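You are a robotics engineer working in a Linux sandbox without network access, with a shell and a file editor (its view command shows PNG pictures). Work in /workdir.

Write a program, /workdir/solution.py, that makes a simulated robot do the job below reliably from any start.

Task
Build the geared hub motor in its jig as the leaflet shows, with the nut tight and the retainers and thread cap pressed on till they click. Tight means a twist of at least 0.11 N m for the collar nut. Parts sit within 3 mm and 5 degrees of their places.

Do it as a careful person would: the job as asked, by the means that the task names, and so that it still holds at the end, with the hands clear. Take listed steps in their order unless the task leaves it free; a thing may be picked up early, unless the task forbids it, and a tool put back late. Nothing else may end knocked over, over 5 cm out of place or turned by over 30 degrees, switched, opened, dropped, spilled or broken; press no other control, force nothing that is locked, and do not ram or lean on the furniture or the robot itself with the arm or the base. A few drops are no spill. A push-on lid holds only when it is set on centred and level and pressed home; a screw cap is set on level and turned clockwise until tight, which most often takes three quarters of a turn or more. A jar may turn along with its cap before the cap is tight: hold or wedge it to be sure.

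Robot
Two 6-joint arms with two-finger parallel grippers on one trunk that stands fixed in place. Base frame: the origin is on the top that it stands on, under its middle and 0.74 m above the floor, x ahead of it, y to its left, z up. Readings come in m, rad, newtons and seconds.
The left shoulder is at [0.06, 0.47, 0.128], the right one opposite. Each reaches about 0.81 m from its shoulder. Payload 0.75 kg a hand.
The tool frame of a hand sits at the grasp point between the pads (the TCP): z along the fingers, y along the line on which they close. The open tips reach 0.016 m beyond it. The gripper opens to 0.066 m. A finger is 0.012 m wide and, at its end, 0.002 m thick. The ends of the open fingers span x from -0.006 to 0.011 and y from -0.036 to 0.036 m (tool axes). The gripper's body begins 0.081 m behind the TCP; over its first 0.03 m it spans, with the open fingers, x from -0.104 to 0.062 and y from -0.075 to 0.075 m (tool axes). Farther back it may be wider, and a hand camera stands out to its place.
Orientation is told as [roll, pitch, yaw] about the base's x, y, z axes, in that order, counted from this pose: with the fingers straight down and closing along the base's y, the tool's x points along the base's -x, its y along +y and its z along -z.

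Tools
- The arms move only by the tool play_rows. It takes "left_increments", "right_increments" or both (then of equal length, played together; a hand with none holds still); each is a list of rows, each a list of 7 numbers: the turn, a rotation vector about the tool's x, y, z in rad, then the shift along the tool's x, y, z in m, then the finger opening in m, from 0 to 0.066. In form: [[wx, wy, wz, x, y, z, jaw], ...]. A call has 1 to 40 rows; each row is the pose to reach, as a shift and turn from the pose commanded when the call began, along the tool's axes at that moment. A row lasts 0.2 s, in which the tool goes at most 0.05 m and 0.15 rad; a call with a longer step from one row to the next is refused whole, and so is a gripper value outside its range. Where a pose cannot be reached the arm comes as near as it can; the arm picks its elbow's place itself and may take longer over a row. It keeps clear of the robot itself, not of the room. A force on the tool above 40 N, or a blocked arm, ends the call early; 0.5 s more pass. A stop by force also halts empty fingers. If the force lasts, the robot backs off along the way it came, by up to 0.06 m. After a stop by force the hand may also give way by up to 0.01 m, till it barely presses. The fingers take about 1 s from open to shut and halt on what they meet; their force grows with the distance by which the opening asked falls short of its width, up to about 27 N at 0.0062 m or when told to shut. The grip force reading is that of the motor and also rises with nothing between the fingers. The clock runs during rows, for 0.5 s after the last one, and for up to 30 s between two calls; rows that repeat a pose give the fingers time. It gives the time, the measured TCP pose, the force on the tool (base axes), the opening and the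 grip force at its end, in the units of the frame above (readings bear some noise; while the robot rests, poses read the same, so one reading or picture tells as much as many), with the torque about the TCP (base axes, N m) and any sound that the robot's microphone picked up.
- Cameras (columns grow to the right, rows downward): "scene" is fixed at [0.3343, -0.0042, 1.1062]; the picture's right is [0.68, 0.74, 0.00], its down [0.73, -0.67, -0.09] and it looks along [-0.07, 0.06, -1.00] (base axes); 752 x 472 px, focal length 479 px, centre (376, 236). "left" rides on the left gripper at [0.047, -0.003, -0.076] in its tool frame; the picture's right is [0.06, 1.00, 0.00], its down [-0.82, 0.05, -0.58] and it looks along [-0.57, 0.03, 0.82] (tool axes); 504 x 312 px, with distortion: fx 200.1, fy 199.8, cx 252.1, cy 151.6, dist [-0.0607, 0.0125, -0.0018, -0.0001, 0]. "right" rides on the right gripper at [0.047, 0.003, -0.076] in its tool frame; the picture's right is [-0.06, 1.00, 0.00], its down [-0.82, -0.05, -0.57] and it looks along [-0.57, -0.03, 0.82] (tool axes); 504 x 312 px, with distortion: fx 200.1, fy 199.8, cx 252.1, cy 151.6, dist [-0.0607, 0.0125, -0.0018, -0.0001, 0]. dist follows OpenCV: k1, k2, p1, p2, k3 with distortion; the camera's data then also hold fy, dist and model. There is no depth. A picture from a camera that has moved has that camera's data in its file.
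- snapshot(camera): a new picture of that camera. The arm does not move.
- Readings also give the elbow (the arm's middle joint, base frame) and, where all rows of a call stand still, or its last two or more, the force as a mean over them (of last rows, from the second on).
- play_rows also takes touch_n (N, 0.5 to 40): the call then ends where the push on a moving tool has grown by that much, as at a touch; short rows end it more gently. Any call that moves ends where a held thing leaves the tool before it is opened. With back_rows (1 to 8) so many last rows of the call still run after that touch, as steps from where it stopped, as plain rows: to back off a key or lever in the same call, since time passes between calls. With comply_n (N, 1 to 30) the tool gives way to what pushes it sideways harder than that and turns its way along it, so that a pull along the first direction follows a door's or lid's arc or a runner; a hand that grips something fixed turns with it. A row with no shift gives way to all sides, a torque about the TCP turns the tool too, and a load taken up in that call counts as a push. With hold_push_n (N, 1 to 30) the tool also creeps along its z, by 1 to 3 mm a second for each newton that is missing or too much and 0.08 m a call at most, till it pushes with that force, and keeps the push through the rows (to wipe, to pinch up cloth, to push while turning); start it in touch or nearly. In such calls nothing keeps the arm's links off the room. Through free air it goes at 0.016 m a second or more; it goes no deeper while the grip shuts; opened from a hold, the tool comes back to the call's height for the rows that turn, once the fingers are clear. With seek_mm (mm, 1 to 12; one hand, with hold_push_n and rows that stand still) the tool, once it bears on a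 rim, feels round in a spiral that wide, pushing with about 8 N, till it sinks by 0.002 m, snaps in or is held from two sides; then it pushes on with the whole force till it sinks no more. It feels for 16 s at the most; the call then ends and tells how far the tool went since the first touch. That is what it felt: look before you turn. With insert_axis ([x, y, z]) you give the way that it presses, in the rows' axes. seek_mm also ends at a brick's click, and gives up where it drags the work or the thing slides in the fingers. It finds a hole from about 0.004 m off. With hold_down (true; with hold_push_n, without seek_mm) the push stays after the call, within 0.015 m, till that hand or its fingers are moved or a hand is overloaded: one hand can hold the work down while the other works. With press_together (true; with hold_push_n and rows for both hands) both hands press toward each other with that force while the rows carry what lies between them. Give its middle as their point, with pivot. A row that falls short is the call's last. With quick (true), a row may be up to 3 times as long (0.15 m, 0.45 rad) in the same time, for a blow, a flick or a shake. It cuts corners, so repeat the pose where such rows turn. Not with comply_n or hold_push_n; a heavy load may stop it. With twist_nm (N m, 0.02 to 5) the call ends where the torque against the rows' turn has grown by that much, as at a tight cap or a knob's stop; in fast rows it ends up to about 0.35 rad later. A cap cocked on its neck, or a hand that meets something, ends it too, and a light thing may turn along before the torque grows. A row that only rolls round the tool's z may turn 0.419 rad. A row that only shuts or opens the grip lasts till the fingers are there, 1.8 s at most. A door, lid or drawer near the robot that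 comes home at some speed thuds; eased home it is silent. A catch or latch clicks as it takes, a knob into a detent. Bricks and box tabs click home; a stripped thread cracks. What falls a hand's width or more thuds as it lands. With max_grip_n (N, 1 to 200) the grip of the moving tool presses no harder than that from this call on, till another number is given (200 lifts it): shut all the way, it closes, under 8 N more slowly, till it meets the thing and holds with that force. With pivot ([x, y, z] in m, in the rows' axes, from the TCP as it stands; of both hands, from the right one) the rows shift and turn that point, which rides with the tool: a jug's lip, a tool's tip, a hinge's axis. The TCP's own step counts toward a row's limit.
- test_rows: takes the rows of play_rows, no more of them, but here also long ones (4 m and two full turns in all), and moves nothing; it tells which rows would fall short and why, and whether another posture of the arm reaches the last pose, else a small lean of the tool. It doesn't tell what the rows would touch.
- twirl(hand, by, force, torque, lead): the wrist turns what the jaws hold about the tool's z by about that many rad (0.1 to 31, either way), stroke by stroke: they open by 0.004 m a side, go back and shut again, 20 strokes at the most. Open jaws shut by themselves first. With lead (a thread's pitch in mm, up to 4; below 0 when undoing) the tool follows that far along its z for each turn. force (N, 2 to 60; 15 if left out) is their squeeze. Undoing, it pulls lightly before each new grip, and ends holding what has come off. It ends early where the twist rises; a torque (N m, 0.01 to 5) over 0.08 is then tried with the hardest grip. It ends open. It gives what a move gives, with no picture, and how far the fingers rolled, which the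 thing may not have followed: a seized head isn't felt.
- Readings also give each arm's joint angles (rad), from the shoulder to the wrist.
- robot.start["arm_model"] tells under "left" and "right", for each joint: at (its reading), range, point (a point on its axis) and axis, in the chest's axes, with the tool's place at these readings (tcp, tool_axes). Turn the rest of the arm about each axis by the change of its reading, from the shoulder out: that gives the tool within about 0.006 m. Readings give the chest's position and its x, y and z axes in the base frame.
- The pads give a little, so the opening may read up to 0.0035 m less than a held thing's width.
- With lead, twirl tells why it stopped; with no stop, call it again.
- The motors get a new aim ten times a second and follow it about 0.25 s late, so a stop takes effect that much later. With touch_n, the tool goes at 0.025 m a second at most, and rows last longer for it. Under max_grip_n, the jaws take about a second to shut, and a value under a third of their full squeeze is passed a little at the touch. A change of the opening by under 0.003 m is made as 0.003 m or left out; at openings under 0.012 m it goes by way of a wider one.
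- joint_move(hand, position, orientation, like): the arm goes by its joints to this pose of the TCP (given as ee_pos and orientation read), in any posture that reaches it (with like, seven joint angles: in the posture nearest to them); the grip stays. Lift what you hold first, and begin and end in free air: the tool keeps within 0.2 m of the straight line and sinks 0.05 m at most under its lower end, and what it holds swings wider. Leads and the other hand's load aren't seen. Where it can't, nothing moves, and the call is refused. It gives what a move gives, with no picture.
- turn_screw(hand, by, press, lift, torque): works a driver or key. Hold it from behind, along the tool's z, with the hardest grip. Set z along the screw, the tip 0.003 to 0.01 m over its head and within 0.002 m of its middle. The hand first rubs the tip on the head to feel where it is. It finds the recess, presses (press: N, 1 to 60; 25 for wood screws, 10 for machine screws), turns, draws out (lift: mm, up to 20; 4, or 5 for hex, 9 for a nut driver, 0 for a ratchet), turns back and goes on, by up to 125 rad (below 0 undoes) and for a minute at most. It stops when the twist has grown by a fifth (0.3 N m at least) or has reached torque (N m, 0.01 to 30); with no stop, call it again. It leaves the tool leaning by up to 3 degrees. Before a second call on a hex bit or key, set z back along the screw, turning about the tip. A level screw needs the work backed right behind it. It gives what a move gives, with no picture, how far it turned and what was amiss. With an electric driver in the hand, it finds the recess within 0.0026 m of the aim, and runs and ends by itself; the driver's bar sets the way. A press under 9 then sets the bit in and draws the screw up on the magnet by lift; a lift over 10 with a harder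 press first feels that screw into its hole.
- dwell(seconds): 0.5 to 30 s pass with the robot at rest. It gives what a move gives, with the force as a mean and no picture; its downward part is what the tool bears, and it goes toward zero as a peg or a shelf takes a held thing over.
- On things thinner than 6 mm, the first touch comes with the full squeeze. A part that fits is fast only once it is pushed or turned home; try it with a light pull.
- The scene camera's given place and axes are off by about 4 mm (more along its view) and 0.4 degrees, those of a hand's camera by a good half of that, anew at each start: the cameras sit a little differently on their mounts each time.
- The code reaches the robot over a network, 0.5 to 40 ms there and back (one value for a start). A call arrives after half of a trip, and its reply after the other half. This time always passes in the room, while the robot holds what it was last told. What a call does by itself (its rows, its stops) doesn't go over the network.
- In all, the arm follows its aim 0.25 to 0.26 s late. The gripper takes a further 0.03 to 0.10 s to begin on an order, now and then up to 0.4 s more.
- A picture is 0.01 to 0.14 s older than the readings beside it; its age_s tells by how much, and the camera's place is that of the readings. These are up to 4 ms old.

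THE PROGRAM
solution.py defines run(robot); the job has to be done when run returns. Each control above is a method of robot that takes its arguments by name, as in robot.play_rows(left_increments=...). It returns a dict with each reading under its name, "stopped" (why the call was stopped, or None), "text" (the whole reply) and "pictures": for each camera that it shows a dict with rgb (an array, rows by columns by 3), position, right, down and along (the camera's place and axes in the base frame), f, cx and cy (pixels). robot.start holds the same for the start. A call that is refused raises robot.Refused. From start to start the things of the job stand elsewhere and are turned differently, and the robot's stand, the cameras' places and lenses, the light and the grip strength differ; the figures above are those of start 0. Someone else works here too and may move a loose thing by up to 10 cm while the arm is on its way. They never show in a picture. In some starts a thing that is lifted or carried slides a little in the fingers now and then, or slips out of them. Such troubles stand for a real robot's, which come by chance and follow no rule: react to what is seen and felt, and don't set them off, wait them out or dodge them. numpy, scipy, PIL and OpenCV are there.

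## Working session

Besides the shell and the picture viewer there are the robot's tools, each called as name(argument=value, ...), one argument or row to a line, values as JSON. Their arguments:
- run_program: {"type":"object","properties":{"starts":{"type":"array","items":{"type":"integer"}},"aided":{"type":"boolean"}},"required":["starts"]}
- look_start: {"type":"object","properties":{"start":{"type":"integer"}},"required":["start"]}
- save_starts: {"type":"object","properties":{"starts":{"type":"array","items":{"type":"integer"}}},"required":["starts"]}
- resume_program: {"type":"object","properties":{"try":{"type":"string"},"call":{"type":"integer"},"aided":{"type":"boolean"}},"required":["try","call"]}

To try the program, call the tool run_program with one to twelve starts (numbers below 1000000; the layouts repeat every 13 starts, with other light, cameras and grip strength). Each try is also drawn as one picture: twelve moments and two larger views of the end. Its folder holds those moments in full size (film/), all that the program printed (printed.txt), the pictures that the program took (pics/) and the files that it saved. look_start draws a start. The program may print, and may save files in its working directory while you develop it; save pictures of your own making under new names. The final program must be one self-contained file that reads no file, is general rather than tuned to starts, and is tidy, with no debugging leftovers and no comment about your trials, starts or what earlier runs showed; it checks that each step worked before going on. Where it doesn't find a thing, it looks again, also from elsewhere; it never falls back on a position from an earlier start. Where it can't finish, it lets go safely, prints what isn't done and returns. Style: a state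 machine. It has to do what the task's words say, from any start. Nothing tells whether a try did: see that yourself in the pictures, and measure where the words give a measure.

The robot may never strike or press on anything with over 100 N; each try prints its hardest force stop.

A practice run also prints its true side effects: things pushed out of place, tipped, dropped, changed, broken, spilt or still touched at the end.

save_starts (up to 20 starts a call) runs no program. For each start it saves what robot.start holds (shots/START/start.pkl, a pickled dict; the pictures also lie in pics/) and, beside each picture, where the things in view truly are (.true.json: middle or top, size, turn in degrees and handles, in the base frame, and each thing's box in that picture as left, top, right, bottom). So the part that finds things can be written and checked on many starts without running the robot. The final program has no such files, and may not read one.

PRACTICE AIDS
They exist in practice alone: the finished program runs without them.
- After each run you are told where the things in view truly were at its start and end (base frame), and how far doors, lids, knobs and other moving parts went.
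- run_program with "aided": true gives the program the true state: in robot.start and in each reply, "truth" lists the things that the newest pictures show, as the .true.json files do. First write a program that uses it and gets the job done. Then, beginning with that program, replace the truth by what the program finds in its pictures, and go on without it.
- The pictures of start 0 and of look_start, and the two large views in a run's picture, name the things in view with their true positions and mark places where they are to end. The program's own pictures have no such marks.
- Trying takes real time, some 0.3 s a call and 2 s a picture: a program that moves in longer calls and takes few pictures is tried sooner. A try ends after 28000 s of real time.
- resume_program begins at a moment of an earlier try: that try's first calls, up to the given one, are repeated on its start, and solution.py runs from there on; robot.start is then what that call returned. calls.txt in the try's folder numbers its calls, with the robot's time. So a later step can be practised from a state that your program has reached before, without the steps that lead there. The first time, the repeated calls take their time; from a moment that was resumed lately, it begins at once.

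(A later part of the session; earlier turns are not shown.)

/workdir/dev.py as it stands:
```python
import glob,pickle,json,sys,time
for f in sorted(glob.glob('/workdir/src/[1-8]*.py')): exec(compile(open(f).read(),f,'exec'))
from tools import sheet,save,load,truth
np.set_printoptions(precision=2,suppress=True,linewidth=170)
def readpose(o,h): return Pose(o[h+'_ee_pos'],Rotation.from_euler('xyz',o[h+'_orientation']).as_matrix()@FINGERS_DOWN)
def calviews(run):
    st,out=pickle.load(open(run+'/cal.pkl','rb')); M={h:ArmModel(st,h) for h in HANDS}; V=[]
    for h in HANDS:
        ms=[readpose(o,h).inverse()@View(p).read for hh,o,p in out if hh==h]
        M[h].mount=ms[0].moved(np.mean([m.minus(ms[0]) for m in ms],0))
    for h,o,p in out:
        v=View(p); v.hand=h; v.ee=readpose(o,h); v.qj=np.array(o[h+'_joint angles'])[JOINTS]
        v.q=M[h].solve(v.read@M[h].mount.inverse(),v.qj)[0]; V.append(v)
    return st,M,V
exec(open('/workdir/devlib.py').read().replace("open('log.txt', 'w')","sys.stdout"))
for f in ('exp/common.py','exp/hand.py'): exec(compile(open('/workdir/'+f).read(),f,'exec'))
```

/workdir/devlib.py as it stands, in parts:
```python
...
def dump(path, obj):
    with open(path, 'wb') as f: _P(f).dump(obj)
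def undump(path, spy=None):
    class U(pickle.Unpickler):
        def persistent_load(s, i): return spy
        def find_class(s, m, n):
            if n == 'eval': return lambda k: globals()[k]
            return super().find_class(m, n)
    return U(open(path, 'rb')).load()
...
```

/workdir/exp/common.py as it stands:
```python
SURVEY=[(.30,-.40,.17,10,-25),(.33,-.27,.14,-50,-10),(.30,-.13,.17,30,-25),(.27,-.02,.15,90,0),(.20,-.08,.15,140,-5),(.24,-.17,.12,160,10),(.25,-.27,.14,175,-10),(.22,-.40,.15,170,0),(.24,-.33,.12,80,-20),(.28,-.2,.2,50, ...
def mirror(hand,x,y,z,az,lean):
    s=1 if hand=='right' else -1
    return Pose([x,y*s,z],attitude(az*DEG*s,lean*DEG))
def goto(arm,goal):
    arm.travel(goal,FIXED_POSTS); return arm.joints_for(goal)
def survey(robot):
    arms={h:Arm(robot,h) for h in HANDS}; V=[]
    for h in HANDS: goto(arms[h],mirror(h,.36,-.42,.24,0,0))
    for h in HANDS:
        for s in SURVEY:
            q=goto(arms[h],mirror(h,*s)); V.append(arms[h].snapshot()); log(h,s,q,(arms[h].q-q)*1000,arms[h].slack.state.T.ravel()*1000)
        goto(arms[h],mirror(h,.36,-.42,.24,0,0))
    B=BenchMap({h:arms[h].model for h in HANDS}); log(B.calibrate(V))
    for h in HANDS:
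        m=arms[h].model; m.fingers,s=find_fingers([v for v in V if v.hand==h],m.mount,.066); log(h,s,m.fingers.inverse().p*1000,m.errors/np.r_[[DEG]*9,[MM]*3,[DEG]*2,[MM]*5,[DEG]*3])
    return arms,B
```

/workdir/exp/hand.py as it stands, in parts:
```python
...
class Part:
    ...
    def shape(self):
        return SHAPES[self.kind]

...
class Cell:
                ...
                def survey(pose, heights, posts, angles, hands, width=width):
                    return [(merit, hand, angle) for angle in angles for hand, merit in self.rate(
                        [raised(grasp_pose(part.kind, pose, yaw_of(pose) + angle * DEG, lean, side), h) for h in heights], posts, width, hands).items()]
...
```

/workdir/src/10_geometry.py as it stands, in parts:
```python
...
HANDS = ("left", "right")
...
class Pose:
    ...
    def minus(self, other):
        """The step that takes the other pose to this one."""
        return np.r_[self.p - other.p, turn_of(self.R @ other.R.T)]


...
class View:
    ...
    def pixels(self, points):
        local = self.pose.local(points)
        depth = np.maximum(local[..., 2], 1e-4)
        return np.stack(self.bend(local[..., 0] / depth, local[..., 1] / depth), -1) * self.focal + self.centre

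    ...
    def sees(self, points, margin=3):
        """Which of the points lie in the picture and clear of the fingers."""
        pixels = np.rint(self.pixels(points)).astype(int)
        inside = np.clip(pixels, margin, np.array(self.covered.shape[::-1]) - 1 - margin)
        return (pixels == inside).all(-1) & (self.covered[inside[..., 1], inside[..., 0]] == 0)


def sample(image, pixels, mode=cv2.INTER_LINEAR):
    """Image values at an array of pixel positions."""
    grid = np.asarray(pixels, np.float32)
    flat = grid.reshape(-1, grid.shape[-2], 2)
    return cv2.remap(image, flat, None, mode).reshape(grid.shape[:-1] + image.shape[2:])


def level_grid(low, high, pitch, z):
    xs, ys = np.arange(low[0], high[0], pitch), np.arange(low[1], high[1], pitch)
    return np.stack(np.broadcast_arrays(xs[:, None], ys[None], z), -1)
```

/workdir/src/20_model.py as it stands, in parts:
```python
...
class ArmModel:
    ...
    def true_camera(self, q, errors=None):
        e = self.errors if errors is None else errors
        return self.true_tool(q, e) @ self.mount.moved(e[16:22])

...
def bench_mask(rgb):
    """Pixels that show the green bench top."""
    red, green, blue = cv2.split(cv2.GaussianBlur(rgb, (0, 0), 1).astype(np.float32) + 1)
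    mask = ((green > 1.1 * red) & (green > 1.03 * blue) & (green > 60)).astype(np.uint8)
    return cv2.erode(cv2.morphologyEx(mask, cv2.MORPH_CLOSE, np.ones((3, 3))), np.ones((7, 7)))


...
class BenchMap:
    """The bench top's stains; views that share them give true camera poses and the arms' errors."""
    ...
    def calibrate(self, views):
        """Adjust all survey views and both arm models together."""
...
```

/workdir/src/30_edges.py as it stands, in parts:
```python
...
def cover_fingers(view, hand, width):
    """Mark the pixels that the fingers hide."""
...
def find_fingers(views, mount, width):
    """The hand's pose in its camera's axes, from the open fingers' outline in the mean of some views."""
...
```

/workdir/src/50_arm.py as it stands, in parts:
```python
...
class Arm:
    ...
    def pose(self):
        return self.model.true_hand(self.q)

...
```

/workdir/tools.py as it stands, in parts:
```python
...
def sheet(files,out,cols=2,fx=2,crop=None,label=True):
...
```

run_program(
  starts=[7,8,9,10,11,12],
  aided=true,
)

```text
start 7: the program ran to its end; ended at 132 s after 67 calls; force stops 0; side effects: none; picture: runs/042_start7/film.png
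truly, at the start (base frame, m): drive cover middle [0.291, -0.172, 0.009], turned 78.0 degrees; sealed bearing middle [0.142, -0.071, 0.005], turned 87.0 degrees; long axle middle [0.065, -0.235, 0.101], turned 90.0 degrees; planet carrier middle [0.306, -0.302, 0.019], turned 90.0 degrees; planet gear middle [0.172, -0.134, 0.006], turned 104.0 degrees; planet gear middle [0.172, -0.21, 0.006], turned 113.0 degrees; planet gear middle [0.166, -0.296, 0.006], turned 130.0 degrees; rotor bell middle [0.065, -0.15, 0.034], turned 90.0 degrees; small stator middle [0.33, 0.154, 0.019], turned 89.0 degrees; hub shell middle [0.016, 0.147, 0.046], turned 76.0 degrees; top cover middle [0.32, 0.304, 0.008], turned 91.0 degrees; sealed bearing middle [0.176, 0.157, 0.005], turned 98.0 degrees; dust seal middle [0.178, 0.266, 0.005], turned 57.0 degrees; brass spacer middle [-0.005, 0.325, 0.007], turned 118.0 degrees; thick washer middle [0.2, 0.425, 0.016], turned 90.0 degrees; gear retainer middle [0.329, -0.071, 0.005], turned 123.0 degrees
truly, at the end (base frame, m): drive cover middle [0.291, -0.172, 0.009], turned 78.0 degrees; sealed bearing middle [0.142, -0.071, 0.005], turned 87.0 degrees; long axle middle [0.065, -0.235, 0.101], turned 90.0 degrees; planet carrier middle [0.306, -0.302, 0.019], turned 90.0 degrees; planet gear middle [0.172, -0.134, 0.006], turned 104.0 degrees; planet gear middle [0.172, -0.21, 0.006], turned 113.0 degrees; planet gear middle [0.166, -0.296, 0.006], turned 130.0 degrees; rotor bell middle [0.065, -0.15, 0.034], turned 90.0 degrees; small stator middle [0.33, 0.154, 0.019], turned 89.0 degrees; hub shell middle [0.016, 0.147, 0.046], turned 76.0 degrees; top cover middle [0.32, 0.304, 0.008], turned 91.0 degrees; sealed bearing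 middle [0.176, 0.157, 0.005], turned 98.0 degrees; dust seal middle [0.178, 0.266, 0.005], turned 57.0 degrees; brass spacer middle [-0.005, 0.325, 0.007], turned 118.0 degrees; thick washer middle [0.2, 0.425, 0.016], turned 90.0 degrees; collar nut middle [0.132, 0.334, 0.007], turned 64.0 degrees
67 calls 132.4 89.18201923370361

start 8: the program ran to its end; ended at 132 s after 67 calls; force stops 0; side effects: none; picture: runs/042_start8/film.png
truly, at the start (base frame, m): drive cover middle [0.302, -0.142, 0.009], turned 74.0 degrees; sealed bearing middle [0.176, -0.073, 0.005], turned 85.0 degrees; long axle middle [0.065, -0.235, 0.101], turned 90.0 degrees; planet carrier middle [0.281, -0.313, 0.019], turned 76.0 degrees; planet gear middle [0.171, -0.174, 0.006], turned 105.0 degrees; planet gear middle [0.154, -0.251, 0.006], turned 78.0 degrees; planet gear middle [0.156, -0.31, 0.006], turned 86.0 degrees; rotor bell middle [0.065, -0.15, 0.034], turned 90.0 degrees; small stator middle [0.296, 0.191, 0.019], turned 98.0 degrees; hub shell middle [-0.007, 0.168, 0.046], turned 90.0 degrees; top cover middle [0.304, 0.332, 0.008], turned 87.0 degrees; sealed bearing middle [0.158, 0.227, 0.005], turned 122.0 degrees; dust seal middle [0.173, 0.303, 0.005], turned 117.0 degrees; brass spacer middle [0.059, 0.305, 0.007], turned 59.0 degrees; thick washer middle [0.2, 0.425, 0.016], turned 90.0 degrees; gear retainer middle [0.335, -0.019, 0.005], turned 50.0 degrees
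truly, at the end (base frame, m): drive cover middle [0.302, -0.142, 0.009], turned 74.0 degrees; sealed bearing middle [0.176, -0.073, 0.005], turned 85.0 degrees; long axle middle [0.065, -0.235, 0.101], turned 90.0 degrees; planet carrier middle [0.281, -0.313, 0.019], turned 76.0 degrees; planet gear middle [0.171, -0.174, 0.006], turned 105.0 degrees; planet gear middle [0.154, -0.251, 0.006], turned 78.0 degrees; planet gear middle [0.156, -0.31, 0.006], turned 86.0 degrees; rotor bell middle [0.065, -0.15, 0.034], turned 90.0 degrees; small stator middle [0.296, 0.191, 0.019], turned 98.0 degrees; hub shell middle [-0.007, 0.168, 0.046], turned 90.0 degrees; top cover middle [0.304, 0.332, 0.008], turned 87.0 degrees; sealed bearing middle [0.158, 0.227, 0.005], turned 122.0 degrees; dust seal middle [0.173, 0.303, 0.005], turned 117.0 degrees; brass spacer middle [0.059, 0.305, 0.007], turned 59.0 degrees; thick washer middle [0.2, 0.425, 0.016], turned 90.0 degrees; gear retainer middle [0.335, -0.019, 0.005], turned 50.0 degrees
67 calls 131.7 89.2523410320282

start 9: the program ran to its end; ended at 132 s after 67 calls; force stops 0; side effects: none; picture: runs/042_start9/film.png
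truly, at the start (base frame, m): drive cover middle [0.295, -0.217, 0.009], turned 94.0 degrees; sealed bearing middle [0.186, -0.222, 0.005], turned 97.0 degrees; long axle middle [0.065, -0.335, 0.101], turned 90.0 degrees; planet carrier middle [0.28, -0.354, 0.019], turned 99.0 degrees; planet gear middle [0.179, -0.289, 0.006], turned 96.0 degrees; planet gear middle [0.157, -0.346, 0.006], turned 79.0 degrees; planet gear middle [0.266, -0.453, 0.006], turned 57.0 degrees; rotor bell middle [0.065, -0.25, 0.034], turned 90.0 degrees; small stator middle [0.284, 0.085, 0.019], turned 86.0 degrees; hub shell middle [0.033, 0.14, 0.046], turned 89.0 degrees; top cover middle [0.304, 0.206, 0.008], turned 92.0 degrees; sealed bearing middle [0.169, 0.126, 0.005], turned 114.0 degrees; dust seal middle [0.162, 0.214, 0.005], turned 122.0 degrees; brass spacer middle [0.071, 0.27, 0.007], turned 105.0 degrees; gear retainer middle [0.304, -0.12, 0.005], turned 127.0 degrees; gear retainer middle [0.186, -0.172, 0.005], turned 99.0 degrees
truly, at the end (base frame, m): drive cover middle [0.295, -0.217, 0.009], turned 94.0 degrees; sealed bearing middle [0.186, -0.222, 0.005], turned 97.0 degrees; long axle middle [0.065, -0.335, 0.101], turned 90.0 degrees; planet carrier middle [0.28, -0.354, 0.019], turned 99.0 degrees; planet gear middle [0.179, -0.289, 0.006], turned 96.0 degrees; planet gear middle [0.157, -0.346, 0.006], turned 79.0 degrees; planet gear middle [0.266, -0.453, 0.006], turned 57.0 degrees; rotor bell middle [0.065, -0.25, 0.034], turned 90.0 degrees; small stator middle [0.284, 0.085, 0.019], turned 86.0 degrees; hub shell middle [0.033, 0.14, 0.046], turned 89.0 degrees; top cover middle [0.304, 0.206, 0.008], turned 92.0 degrees; sealed bearing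 middle [0.169, 0.126, 0.005], turned 114.0 degrees; dust seal middle [0.162, 0.214, 0.005], turned 122.0 degrees; brass spacer middle [0.071, 0.27, 0.007], turned 105.0 degrees; thick washer middle [0.2, 0.325, 0.016], turned 90.0 degrees; gear retainer middle [0.304, -0.12, 0.005], turned 127.0 degrees
67 calls 132.0 90.92529225349426

start 10: the program ran to its end; ended at 131 s after 67 calls; force stops 0; side effects: none; picture: runs/042_start10/film.png
truly, at the start (base frame, m): drive cover middle [0.282, -0.17, 0.009], turned 96.0 degrees; sealed bearing middle [0.182, -0.129, 0.005], turned 70.0 degrees; long axle middle [0.065, -0.285, 0.101], turned 90.0 degrees; planet carrier middle [0.276, -0.32, 0.019], turned 74.0 degrees; planet gear middle [0.159, -0.194, 0.006], turned 92.0 degrees; planet gear middle [0.128, -0.34, 0.006], turned 113.0 degrees; planet gear middle [0.183, -0.417, 0.006], turned 71.0 degrees; rotor bell middle [0.065, -0.2, 0.034], turned 90.0 degrees; small stator middle [0.322, 0.11, 0.019], turned 75.0 degrees; hub shell middle [0.101, 0.179, 0.046], turned 93.0 degrees; top cover middle [0.31, 0.277, 0.008], turned 82.0 degrees; sealed bearing middle [0.232, 0.108, 0.005], turned 61.0 degrees; dust seal middle [0.098, 0.322, 0.005], turned 97.0 degrees; brass spacer middle [0.216, 0.249, 0.007], turned 85.0 degrees; thick washer middle [0.2, 0.375, 0.016], turned 90.0 degrees; gear retainer middle [0.341, -0.041, 0.005], turned 79.0 degrees
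truly, at the end (base frame, m): drive cover middle [0.282, -0.17, 0.009], turned 96.0 degrees; sealed bearing middle [0.182, -0.129, 0.005], turned 70.0 degrees; long axle middle [0.065, -0.285, 0.101], turned 90.0 degrees; planet carrier middle [0.276, -0.32, 0.019], turned 74.0 degrees; planet gear middle [0.159, -0.194, 0.006], turned 92.0 degrees; planet gear middle [0.128, -0.34, 0.006], turned 113.0 degrees; planet gear middle [0.183, -0.417, 0.006], turned 71.0 degrees; rotor bell middle [0.065, -0.2, 0.034], turned 90.0 degrees; small stator middle [0.322, 0.11, 0.019], turned 75.0 degrees; hub shell middle [0.101, 0.179, 0.046], turned 93.0 degrees; top cover middle [0.31, 0.277, 0.008], turned 82.0 degrees; sealed bearing middle [0.232, 0.108, 0.005], turned 61.0 degrees; dust seal middle [0.098, 0.322, 0.005], turned 97.0 degrees; brass spacer middle [0.216, 0.249, 0.007], turned 85.0 degrees; thick washer middle [0.2, 0.375, 0.016], turned 90.0 degrees; gear retainer middle [0.341, -0.041, 0.005], turned 79.0 degrees
67 calls 131.4 90.44935297966003

start 11: the program ran to its end; ended at 132 s after 67 calls; force stops 0; side effects: none; picture: runs/042_start11/film.png
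truly, at the start (base frame, m): drive cover middle [0.304, -0.229, 0.009], turned 88.0 degrees; sealed bearing middle [0.263, -0.128, 0.005], turned 97.0 degrees; long axle middle [0.065, -0.285, 0.101], turned 90.0 degrees; planet carrier middle [0.324, -0.366, 0.019], turned 93.0 degrees; planet gear middle [0.153, -0.211, 0.006], turned 107.0 degrees; planet gear middle [0.196, -0.306, 0.006], turned 83.0 degrees; planet gear middle [0.208, -0.383, 0.006], turned 99.0 degrees; rotor bell middle [0.065, -0.2, 0.034], turned 90.0 degrees; small stator middle [0.321, 0.133, 0.019], turned 110.0 degrees; hub shell middle [0.017, 0.135, 0.046], turned 83.0 degrees; top cover middle [0.322, 0.29, 0.008], turned 90.0 degrees; sealed bearing middle [0.194, 0.154, 0.005], turned 105.0 degrees; dust seal middle [0.142, 0.325, 0.005], turned 65.0 degrees; brass spacer middle [0.049, 0.315, 0.007], turned 96.0 degrees; thick washer middle [0.2, 0.375, 0.016], turned 90.0 degrees; gear retainer middle [0.322, -0.051, 0.005], turned 69.0 degrees
truly, at the end (base frame, m): drive cover middle [0.304, -0.229, 0.009], turned 88.0 degrees; sealed bearing middle [0.263, -0.128, 0.005], turned 97.0 degrees; long axle middle [0.065, -0.285, 0.101], turned 90.0 degrees; planet carrier middle [0.324, -0.366, 0.019], turned 93.0 degrees; planet gear middle [0.153, -0.211, 0.006], turned 107.0 degrees; planet gear middle [0.196, -0.306, 0.006], turned 83.0 degrees; planet gear middle [0.208, -0.383, 0.006], turned 99.0 degrees; rotor bell middle [0.065, -0.2, 0.034], turned 90.0 degrees; small stator middle [0.321, 0.133, 0.019], turned 110.0 degrees; hub shell middle [0.017, 0.135, 0.046], turned 83.0 degrees; top cover middle [0.322, 0.29, 0.008], turned 90.0 degrees; sealed bearing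 middle [0.194, 0.154, 0.005], turned 105.0 degrees; dust seal middle [0.142, 0.325, 0.005], turned 65.0 degrees; thick washer middle [0.2, 0.375, 0.016], turned 90.0 degrees; gear retainer middle [0.181, -0.122, 0.005], turned 86.0 degrees; gear retainer middle [0.322, -0.051, 0.005], turned 69.0 degrees
67 calls 132.1 87.89315295219421

start 12: the program ran to its end; ended at 133 s after 67 calls; force stops 0; side effects: none; picture: runs/042_start12/film.png
truly, at the start (base frame, m): drive cover middle [0.278, -0.113, 0.009], turned 88.0 degrees; sealed bearing middle [0.15, -0.07, 0.005], turned 82.0 degrees; long axle middle [0.065, -0.235, 0.101], turned 90.0 degrees; planet carrier middle [0.306, -0.262, 0.019], turned 68.0 degrees; planet gear middle [0.171, -0.147, 0.006], turned 72.0 degrees; planet gear middle [0.184, -0.208, 0.006], turned 79.0 degrees; planet gear middle [0.186, -0.336, 0.006], turned 118.0 degrees; rotor bell middle [0.065, -0.15, 0.034], turned 90.0 degrees; small stator middle [0.335, 0.201, 0.019], turned 99.0 degrees; hub shell middle [0.023, 0.149, 0.046], turned 66.0 degrees; top cover middle [0.286, 0.32, 0.008], turned 91.0 degrees; sealed bearing middle [0.207, 0.186, 0.005], turned 66.0 degrees; dust seal middle [0.152, 0.375, 0.005], turned 90.0 degrees; brass spacer middle [0.087, 0.331, 0.007], turned 54.0 degrees; thick washer middle [0.2, 0.425, 0.016], turned 90.0 degrees; gear retainer middle [0.195, -0.084, 0.005], turned 78.0 degrees
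truly, at the end (base frame, m): drive cover middle [0.278, -0.113, 0.009], turned 88.0 degrees; sealed bearing middle [0.15, -0.07, 0.005], turned 82.0 degrees; long axle middle [0.065, -0.235, 0.101], turned 90.0 degrees; planet carrier middle [0.306, -0.262, 0.019], turned 68.0 degrees; planet gear middle [0.171, -0.147, 0.006], turned 72.0 degrees; planet gear middle [0.184, -0.208, 0.006], turned 79.0 degrees; planet gear middle [0.186, -0.336, 0.006], turned 118.0 degrees; rotor bell middle [0.065, -0.15, 0.034], turned 90.0 degrees; small stator middle [0.335, 0.201, 0.019], turned 99.0 degrees; hub shell middle [0.023, 0.149, 0.046], turned 66.0 degrees; top cover middle [0.286, 0.32, 0.008], turned 91.0 degrees; sealed bearing middle [0.207, 0.186, 0.005], turned 66.0 degrees; dust seal middle [0.152, 0.375, 0.005], turned 90.0 degrees; thick washer middle [0.2, 0.425, 0.016], turned 90.0 degrees; gear retainer middle [0.195, -0.084, 0.005], turned 78.0 degrees; gear retainer middle [0.282, -0.012, 0.005], turned 95.0 degrees
67 calls 133.3 91.25838875770569
```

```bash
cd /workdir; ls runs/042_start7; grep -h -i "no free\|stopped" runs/04[12]_*/log.txt
```

```text
calls.txt
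film
film.png
log.txt
moves.pkl
pics
printed.txt
solution.py
survey.pkl
```

```bash
cd /workdir; cat > t17.py <<'E'
from dev import *
def one(s):
    arms,V,T,scene=undump(glob.glob(f'runs/04[12]_start{s}/survey.pkl')[0]); t0=time.time()
    H=[copy.copy(v) for v in V if v.tag=='high']; MH={h:copy.deepcopy(arms[h].model) for h in HANDS}
    r1=BenchMap(MH).calibrate(H); t1=time.time()
    B=BenchMap({h:arms[h].model for h in HANDS}); r=B.calibrate(V); t2=time.time()
    d=np.array([a.pose.minus(b.pose) for a,b in zip(H,[v for v in V if v.tag=='high'])])
    sup=[]
    for h in HANDS:
        m=arms[h].model; m.fingers,q=find_fingers([v for v in V if v.hand==h],m.mount,.066); sup.append(q)
    for v in V+H: v.covered[:]=0; cover_fingers(v,v.pose@arms[v.hand].model.fingers,.066)
    left=np.array([v.pose.minus(arms[v.hand].model.true_camera(v.q)) for v in V])
    print(s,'high',r1[0],'%.2f %.0fs'%(r1[1],t1-t0),'all',r[0],'%.2f %.0fs'%(r[1],t2-t1),'diff mean',d[:,:3].mean(0)*1000,'sd',d[:,:3].std(0)*1000,'left',left[:,:3].std(0)*1000,'fing',np.array(sup),'stains',min(len(v.stains) for v in V),int(np.median([len(v.stains) for v in V])),flush=True)
    U={}
    for t in T: U[(t['name'],tuple(t['centre']))]=t
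    dump(f'v/s{s}.pkl',(arms,B,V,H,list(U.values()),scene))
for s in map(int,sys.argv[1:]): one(s)
E
export OMP_NUM_THREADS=1 OPENBLAS_NUM_THREADS=1; python t17.py 0 1 2 3 4 5 6 > v/o1.txt & python t17.py 7 8 9 10 11 12 > v/o2.txt; wait; cat v/o1.txt v/o2.txt
```

```text
0 high 899 0.39 9s all 4473 0.36 19s diff mean [ 0.32 -0.61  0.21] sd [0.3  0.13 0.27] left [0.06 0.08 0.06] fing [1. 1.] stains 20 189
1 high 684 0.40 9s all 4028 0.41 19s diff mean [-0.48  0.26  0.02] sd [0.26 0.23 0.27] left [0.08 0.07 0.07] fing [1. 1.] stains 12 150
2 high 859 0.42 9s all 4440 0.42 19s diff mean [ 0.02 -0.15  0.33] sd [0.35 0.28 0.21] left [0.05 0.08 0.05] fing [1. 1.] stains 29 144
3 high 687 0.53 9s all 3729 0.50 19s diff mean [-0.01 -0.22  0.13] sd [0.31 0.32 0.15] left [0.06 0.06 0.07] fing [1. 1.] stains 9 187
4 high 775 0.40 8s all 4632 0.40 19s diff mean [-0.01  0.11 -0.24] sd [0.33 0.27 0.21] left [0.08 0.07 0.07] fing [1. 1.] stains 33 178
5 high 636 0.36 8s all 3576 0.36 18s diff mean [-0.14  0.25 -0.28] sd [0.27 0.42 0.19] left [0.06 0.06 0.05] fing [1. 1.] stains 8 117
6 high 501 0.43 8s all 2493 0.46 17s diff mean [-0.16 -0.31  0.08] sd [0.19 0.45 0.13] left [0.05 0.04 0.06] fing [1. 1.] stains 12 116
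7 high 720 0.45 9s all 3977 0.44 19s diff mean [ 0.05  0.46 -0.22] sd [0.63 0.39 0.27] left [0.07 0.07 0.07] fing [1. 1.] stains 16 177
8 high 623 0.46 9s all 3662 0.47 19s diff mean [ 0.12  0.04 -0.09] sd [0.17 0.25 0.12] left [0.06 0.06 0.08] fing [1. 1.] stains 15 171
9 high 939 0.35 9s all 5477 0.35 19s diff mean [0.43 0.2  0.09] sd [0.34 0.17 0.19] left [0.07 0.07 0.08] fing [1. 1.] stains 10 155
10 high 323 0.35 9s all 2417 0.39 19s diff mean [0.51 0.43 0.07] sd [0.39 0.36 0.21] left [0.06 0.06 0.05] fing [1. 1.] stains 9 119
11 high 967 0.45 9s all 4675 0.42 19s diff mean [ 0.6   0.15 -0.32] sd [0.3  0.28 0.15] left [0.07 0.08 0.09] fing [1. 1.] stains 8 164
12 high 760 0.36 9s all 4140 0.37 19s diff mean [-0.31 -0.6  -0.48] sd [0.3  0.33 0.48] left [0.06 0.06 0.06] fing [1. 1.] stains 12 136
```

```bash
cd /workdir; cat > t18.py <<'E'
from dev import *
def mosaic(V,z=0.008,pitch=.001):
    grid=level_grid([-.12,-.58],[.46,.58],pitch,z).astype(np.float32); acc=np.zeros(grid.shape); ws=np.zeros(grid.shape[:2])
    for v in V:
        d=v.pose.p-grid; r=np.linalg.norm(d,axis=-1); c=d[...,2]/r
        w=v.sees(grid)*(c>.5)*(c**3/r*.2)**8
        im=sample(v.rgb,v.pixels(grid),cv2.INTER_CUBIC); acc+=im*w[...,None]; ws+=w
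    return np.uint8(np.clip(acc/(ws[...,None]+1e-12),0,255))
ims=[]
for s in map(int,sys.argv[1:]):
    arms,B,V,H,T,scene=undump(f'v/s{s}.pkl'); im=np.ascontiguousarray(mosaic(V)[::-1,::-1,::-1]); cv2.putText(im,str(s),(5,25),0,1,(0,255,255),2); ims.append(im)
sheet(ims,'v/a.png',2,.85)
E
python t18.py 0 1 2 3 4 5
```

```text
(no output)
```

View /workdir/v/a.png

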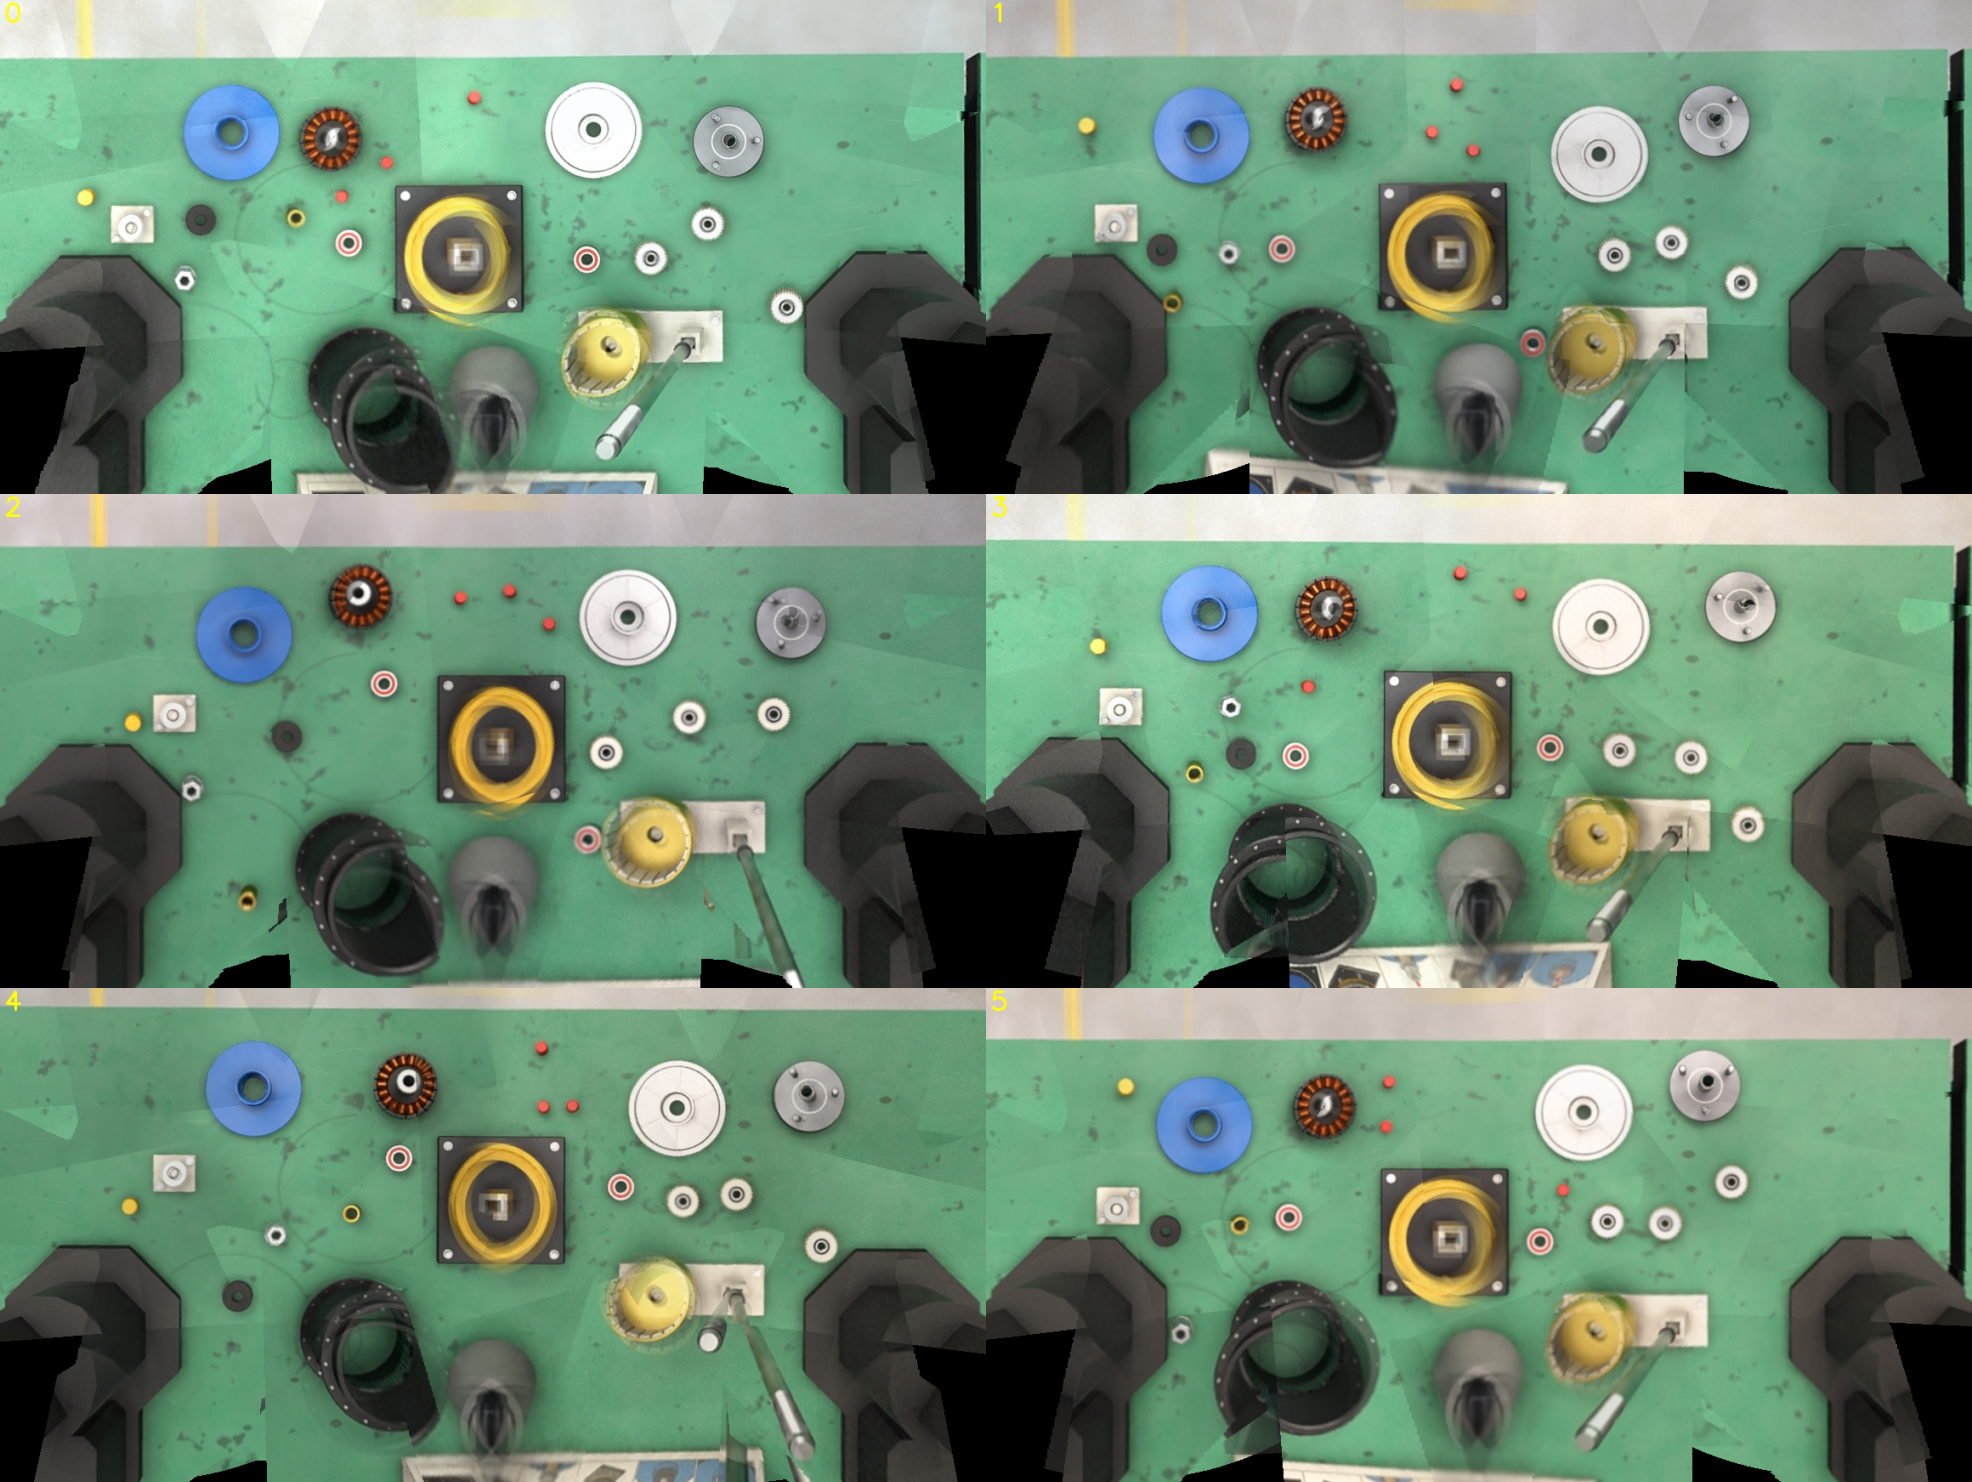

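```bash
cd /workdir; python t18.py 6 7 8 9 10 11 12; python -c "
import cv2; im=cv2.imread('v/a.png'); cv2.imwrite('v/a.png',cv2.resize(im,None,fx=.8,fy=.8,interpolation=cv2.INTER_AREA))"
```

```text
(no output)
```

View /workdir/v/a.png

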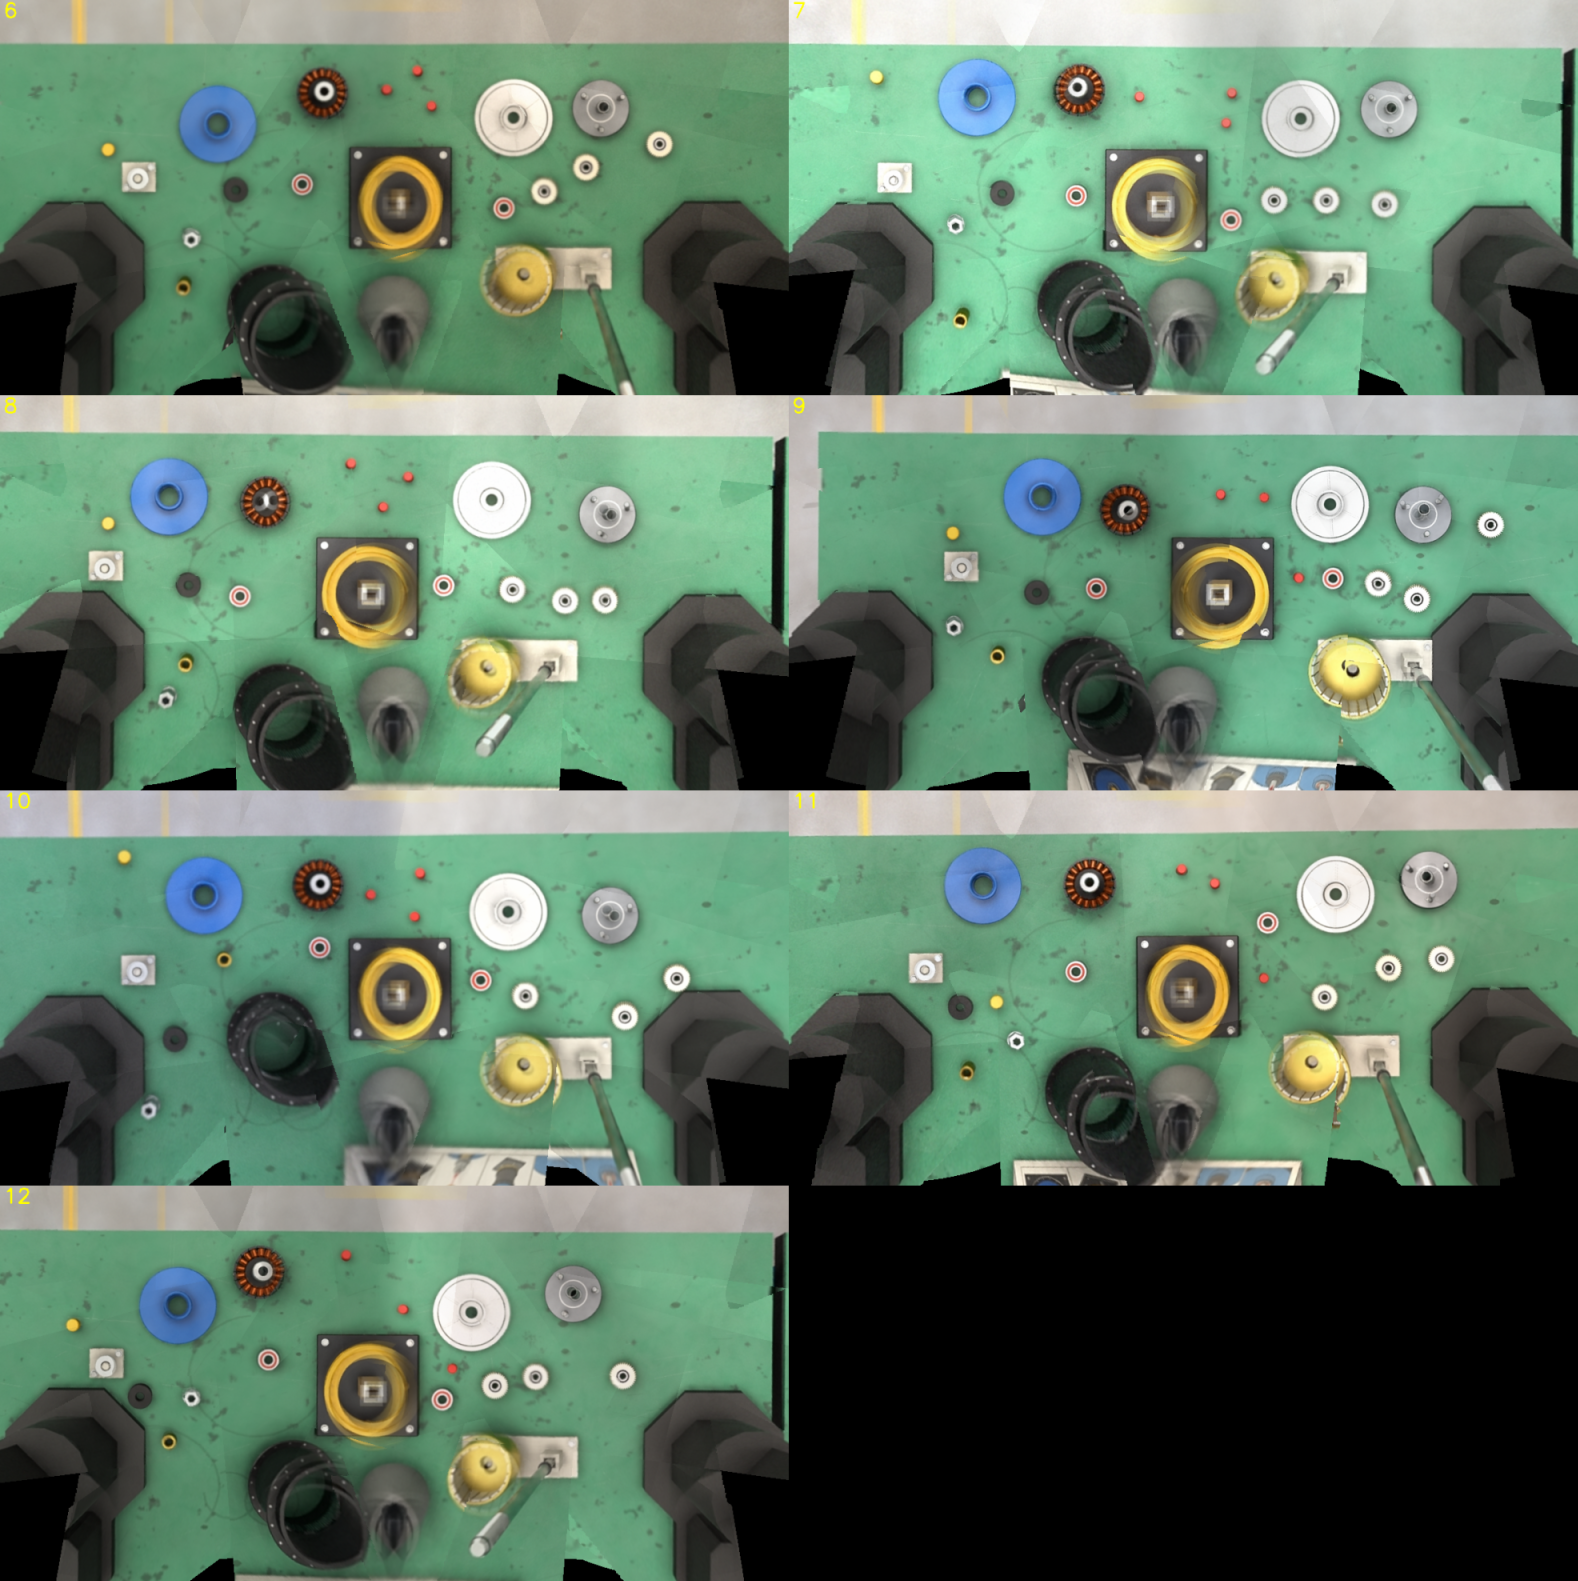

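```bash
cd /workdir; cat > t19.py <<'E'
from dev import *
NAMES={'drive cover':'drive cover','sealed bearing':'bearing','long axle':'axle','planet carrier':'carrier','planet gear':'gear','rotor bell':'bell','small stator':'stator','hub shell':'shell','top cover':'top cover','dust seal':'seal','brass spacer':'spacer','thick washer':'washer','gear retainer':'retainer','collar nut':'nut','thread cap':'cap'}
from collections import Counter
for s in range(13):
    arms,B,V,H,T,scene=undump(f'v/s{s}.pkl')
    print(s,len(T),[(t['name'],t['centre'],t['size'],t['yaw']) for t in T if t['name'] not in NAMES or NAMES[t['name']] in('nut','cap')][:4])
    b=np.array([np.median(v.rgb[bench_mask(v.rgb)>0],0) for v in V]); print('   ',b[:15].mean(0),b[:15].std(0),b[15:].mean(0),b[15:].std(0))
E
python t19.py
```

```text
0 16 []
    [118.07 194.   150.2 ] [5.4  8.7  6.73] [109.07 182.87 143.93] [ 7.17 11.01  8.47]
1 16 []
    [101.8  166.87 130.6 ] [ 7.13 11.75  9.11] [ 97.73 162.47 128.53] [6.64 9.37 7.99]
2 18 []
    [ 93.13 153.73 118.27] [5.77 6.87 5.71] [ 92.47 151.8  119.27] [4.54 6.97 5.38]
3 16 []
    [111.2  185.27 142.33] [5.5  5.66 4.42] [113.37 176.33 131.27] [ 6.98 10.38  8.25]
4 16 []
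    [ 92.13 150.67 113.53] [ 7.16 11.12  8.89] [ 96.   153.13 114.33] [5.33 8.02 6.49]
5 18 []
    [105.73 167.87 126.87] [7.08 9.16 6.85] [109.67 172.33 129.6 ] [13.53 10.21  8.38]
6 16 []
    [ 89.47 146.13 107.53] [4.96 7.55 5.9 ] [ 91.8  145.4  103.13] [4.72 6.44 4.63]
7 18 [('collar nut', [0.132, 0.334, 0.007], [0.025, 0.025, 0.013], 64.0)]
    [128.13 209.93 163.8 ] [10.77 12.35  9.54] [112.73 184.8  142.93] [10.41 14.77 11.8 ]
8 16 []
    [103.33 170.93 128.4 ] [11.7  11.35  8.91] [114.4  185.4  139.87] [ 8.88 12.68  9.77]
9 17 []
    [ 89.53 149.47 115.27] [ 9.31 10.1   7.97] [103.73 172.87 137.47] [ 6.75 10.79  8.71]
10 16 []
    [ 88.27 148.93 122.07] [5.46 8.23 7.12] [107.47 175.6  136.8 ] [5.   7.53 5.88]
11 17 []
    [100.67 163.87 125.87] [7.84 8.89 6.92] [101.87 160.53 119.53] [4.76 6.26 4.88]
12 16 []
    [ 85.07 139.73 104.67] [5.13 7.55 5.92] [ 99.87 156.53 120.13] [6.51 8.74 6.86]
```

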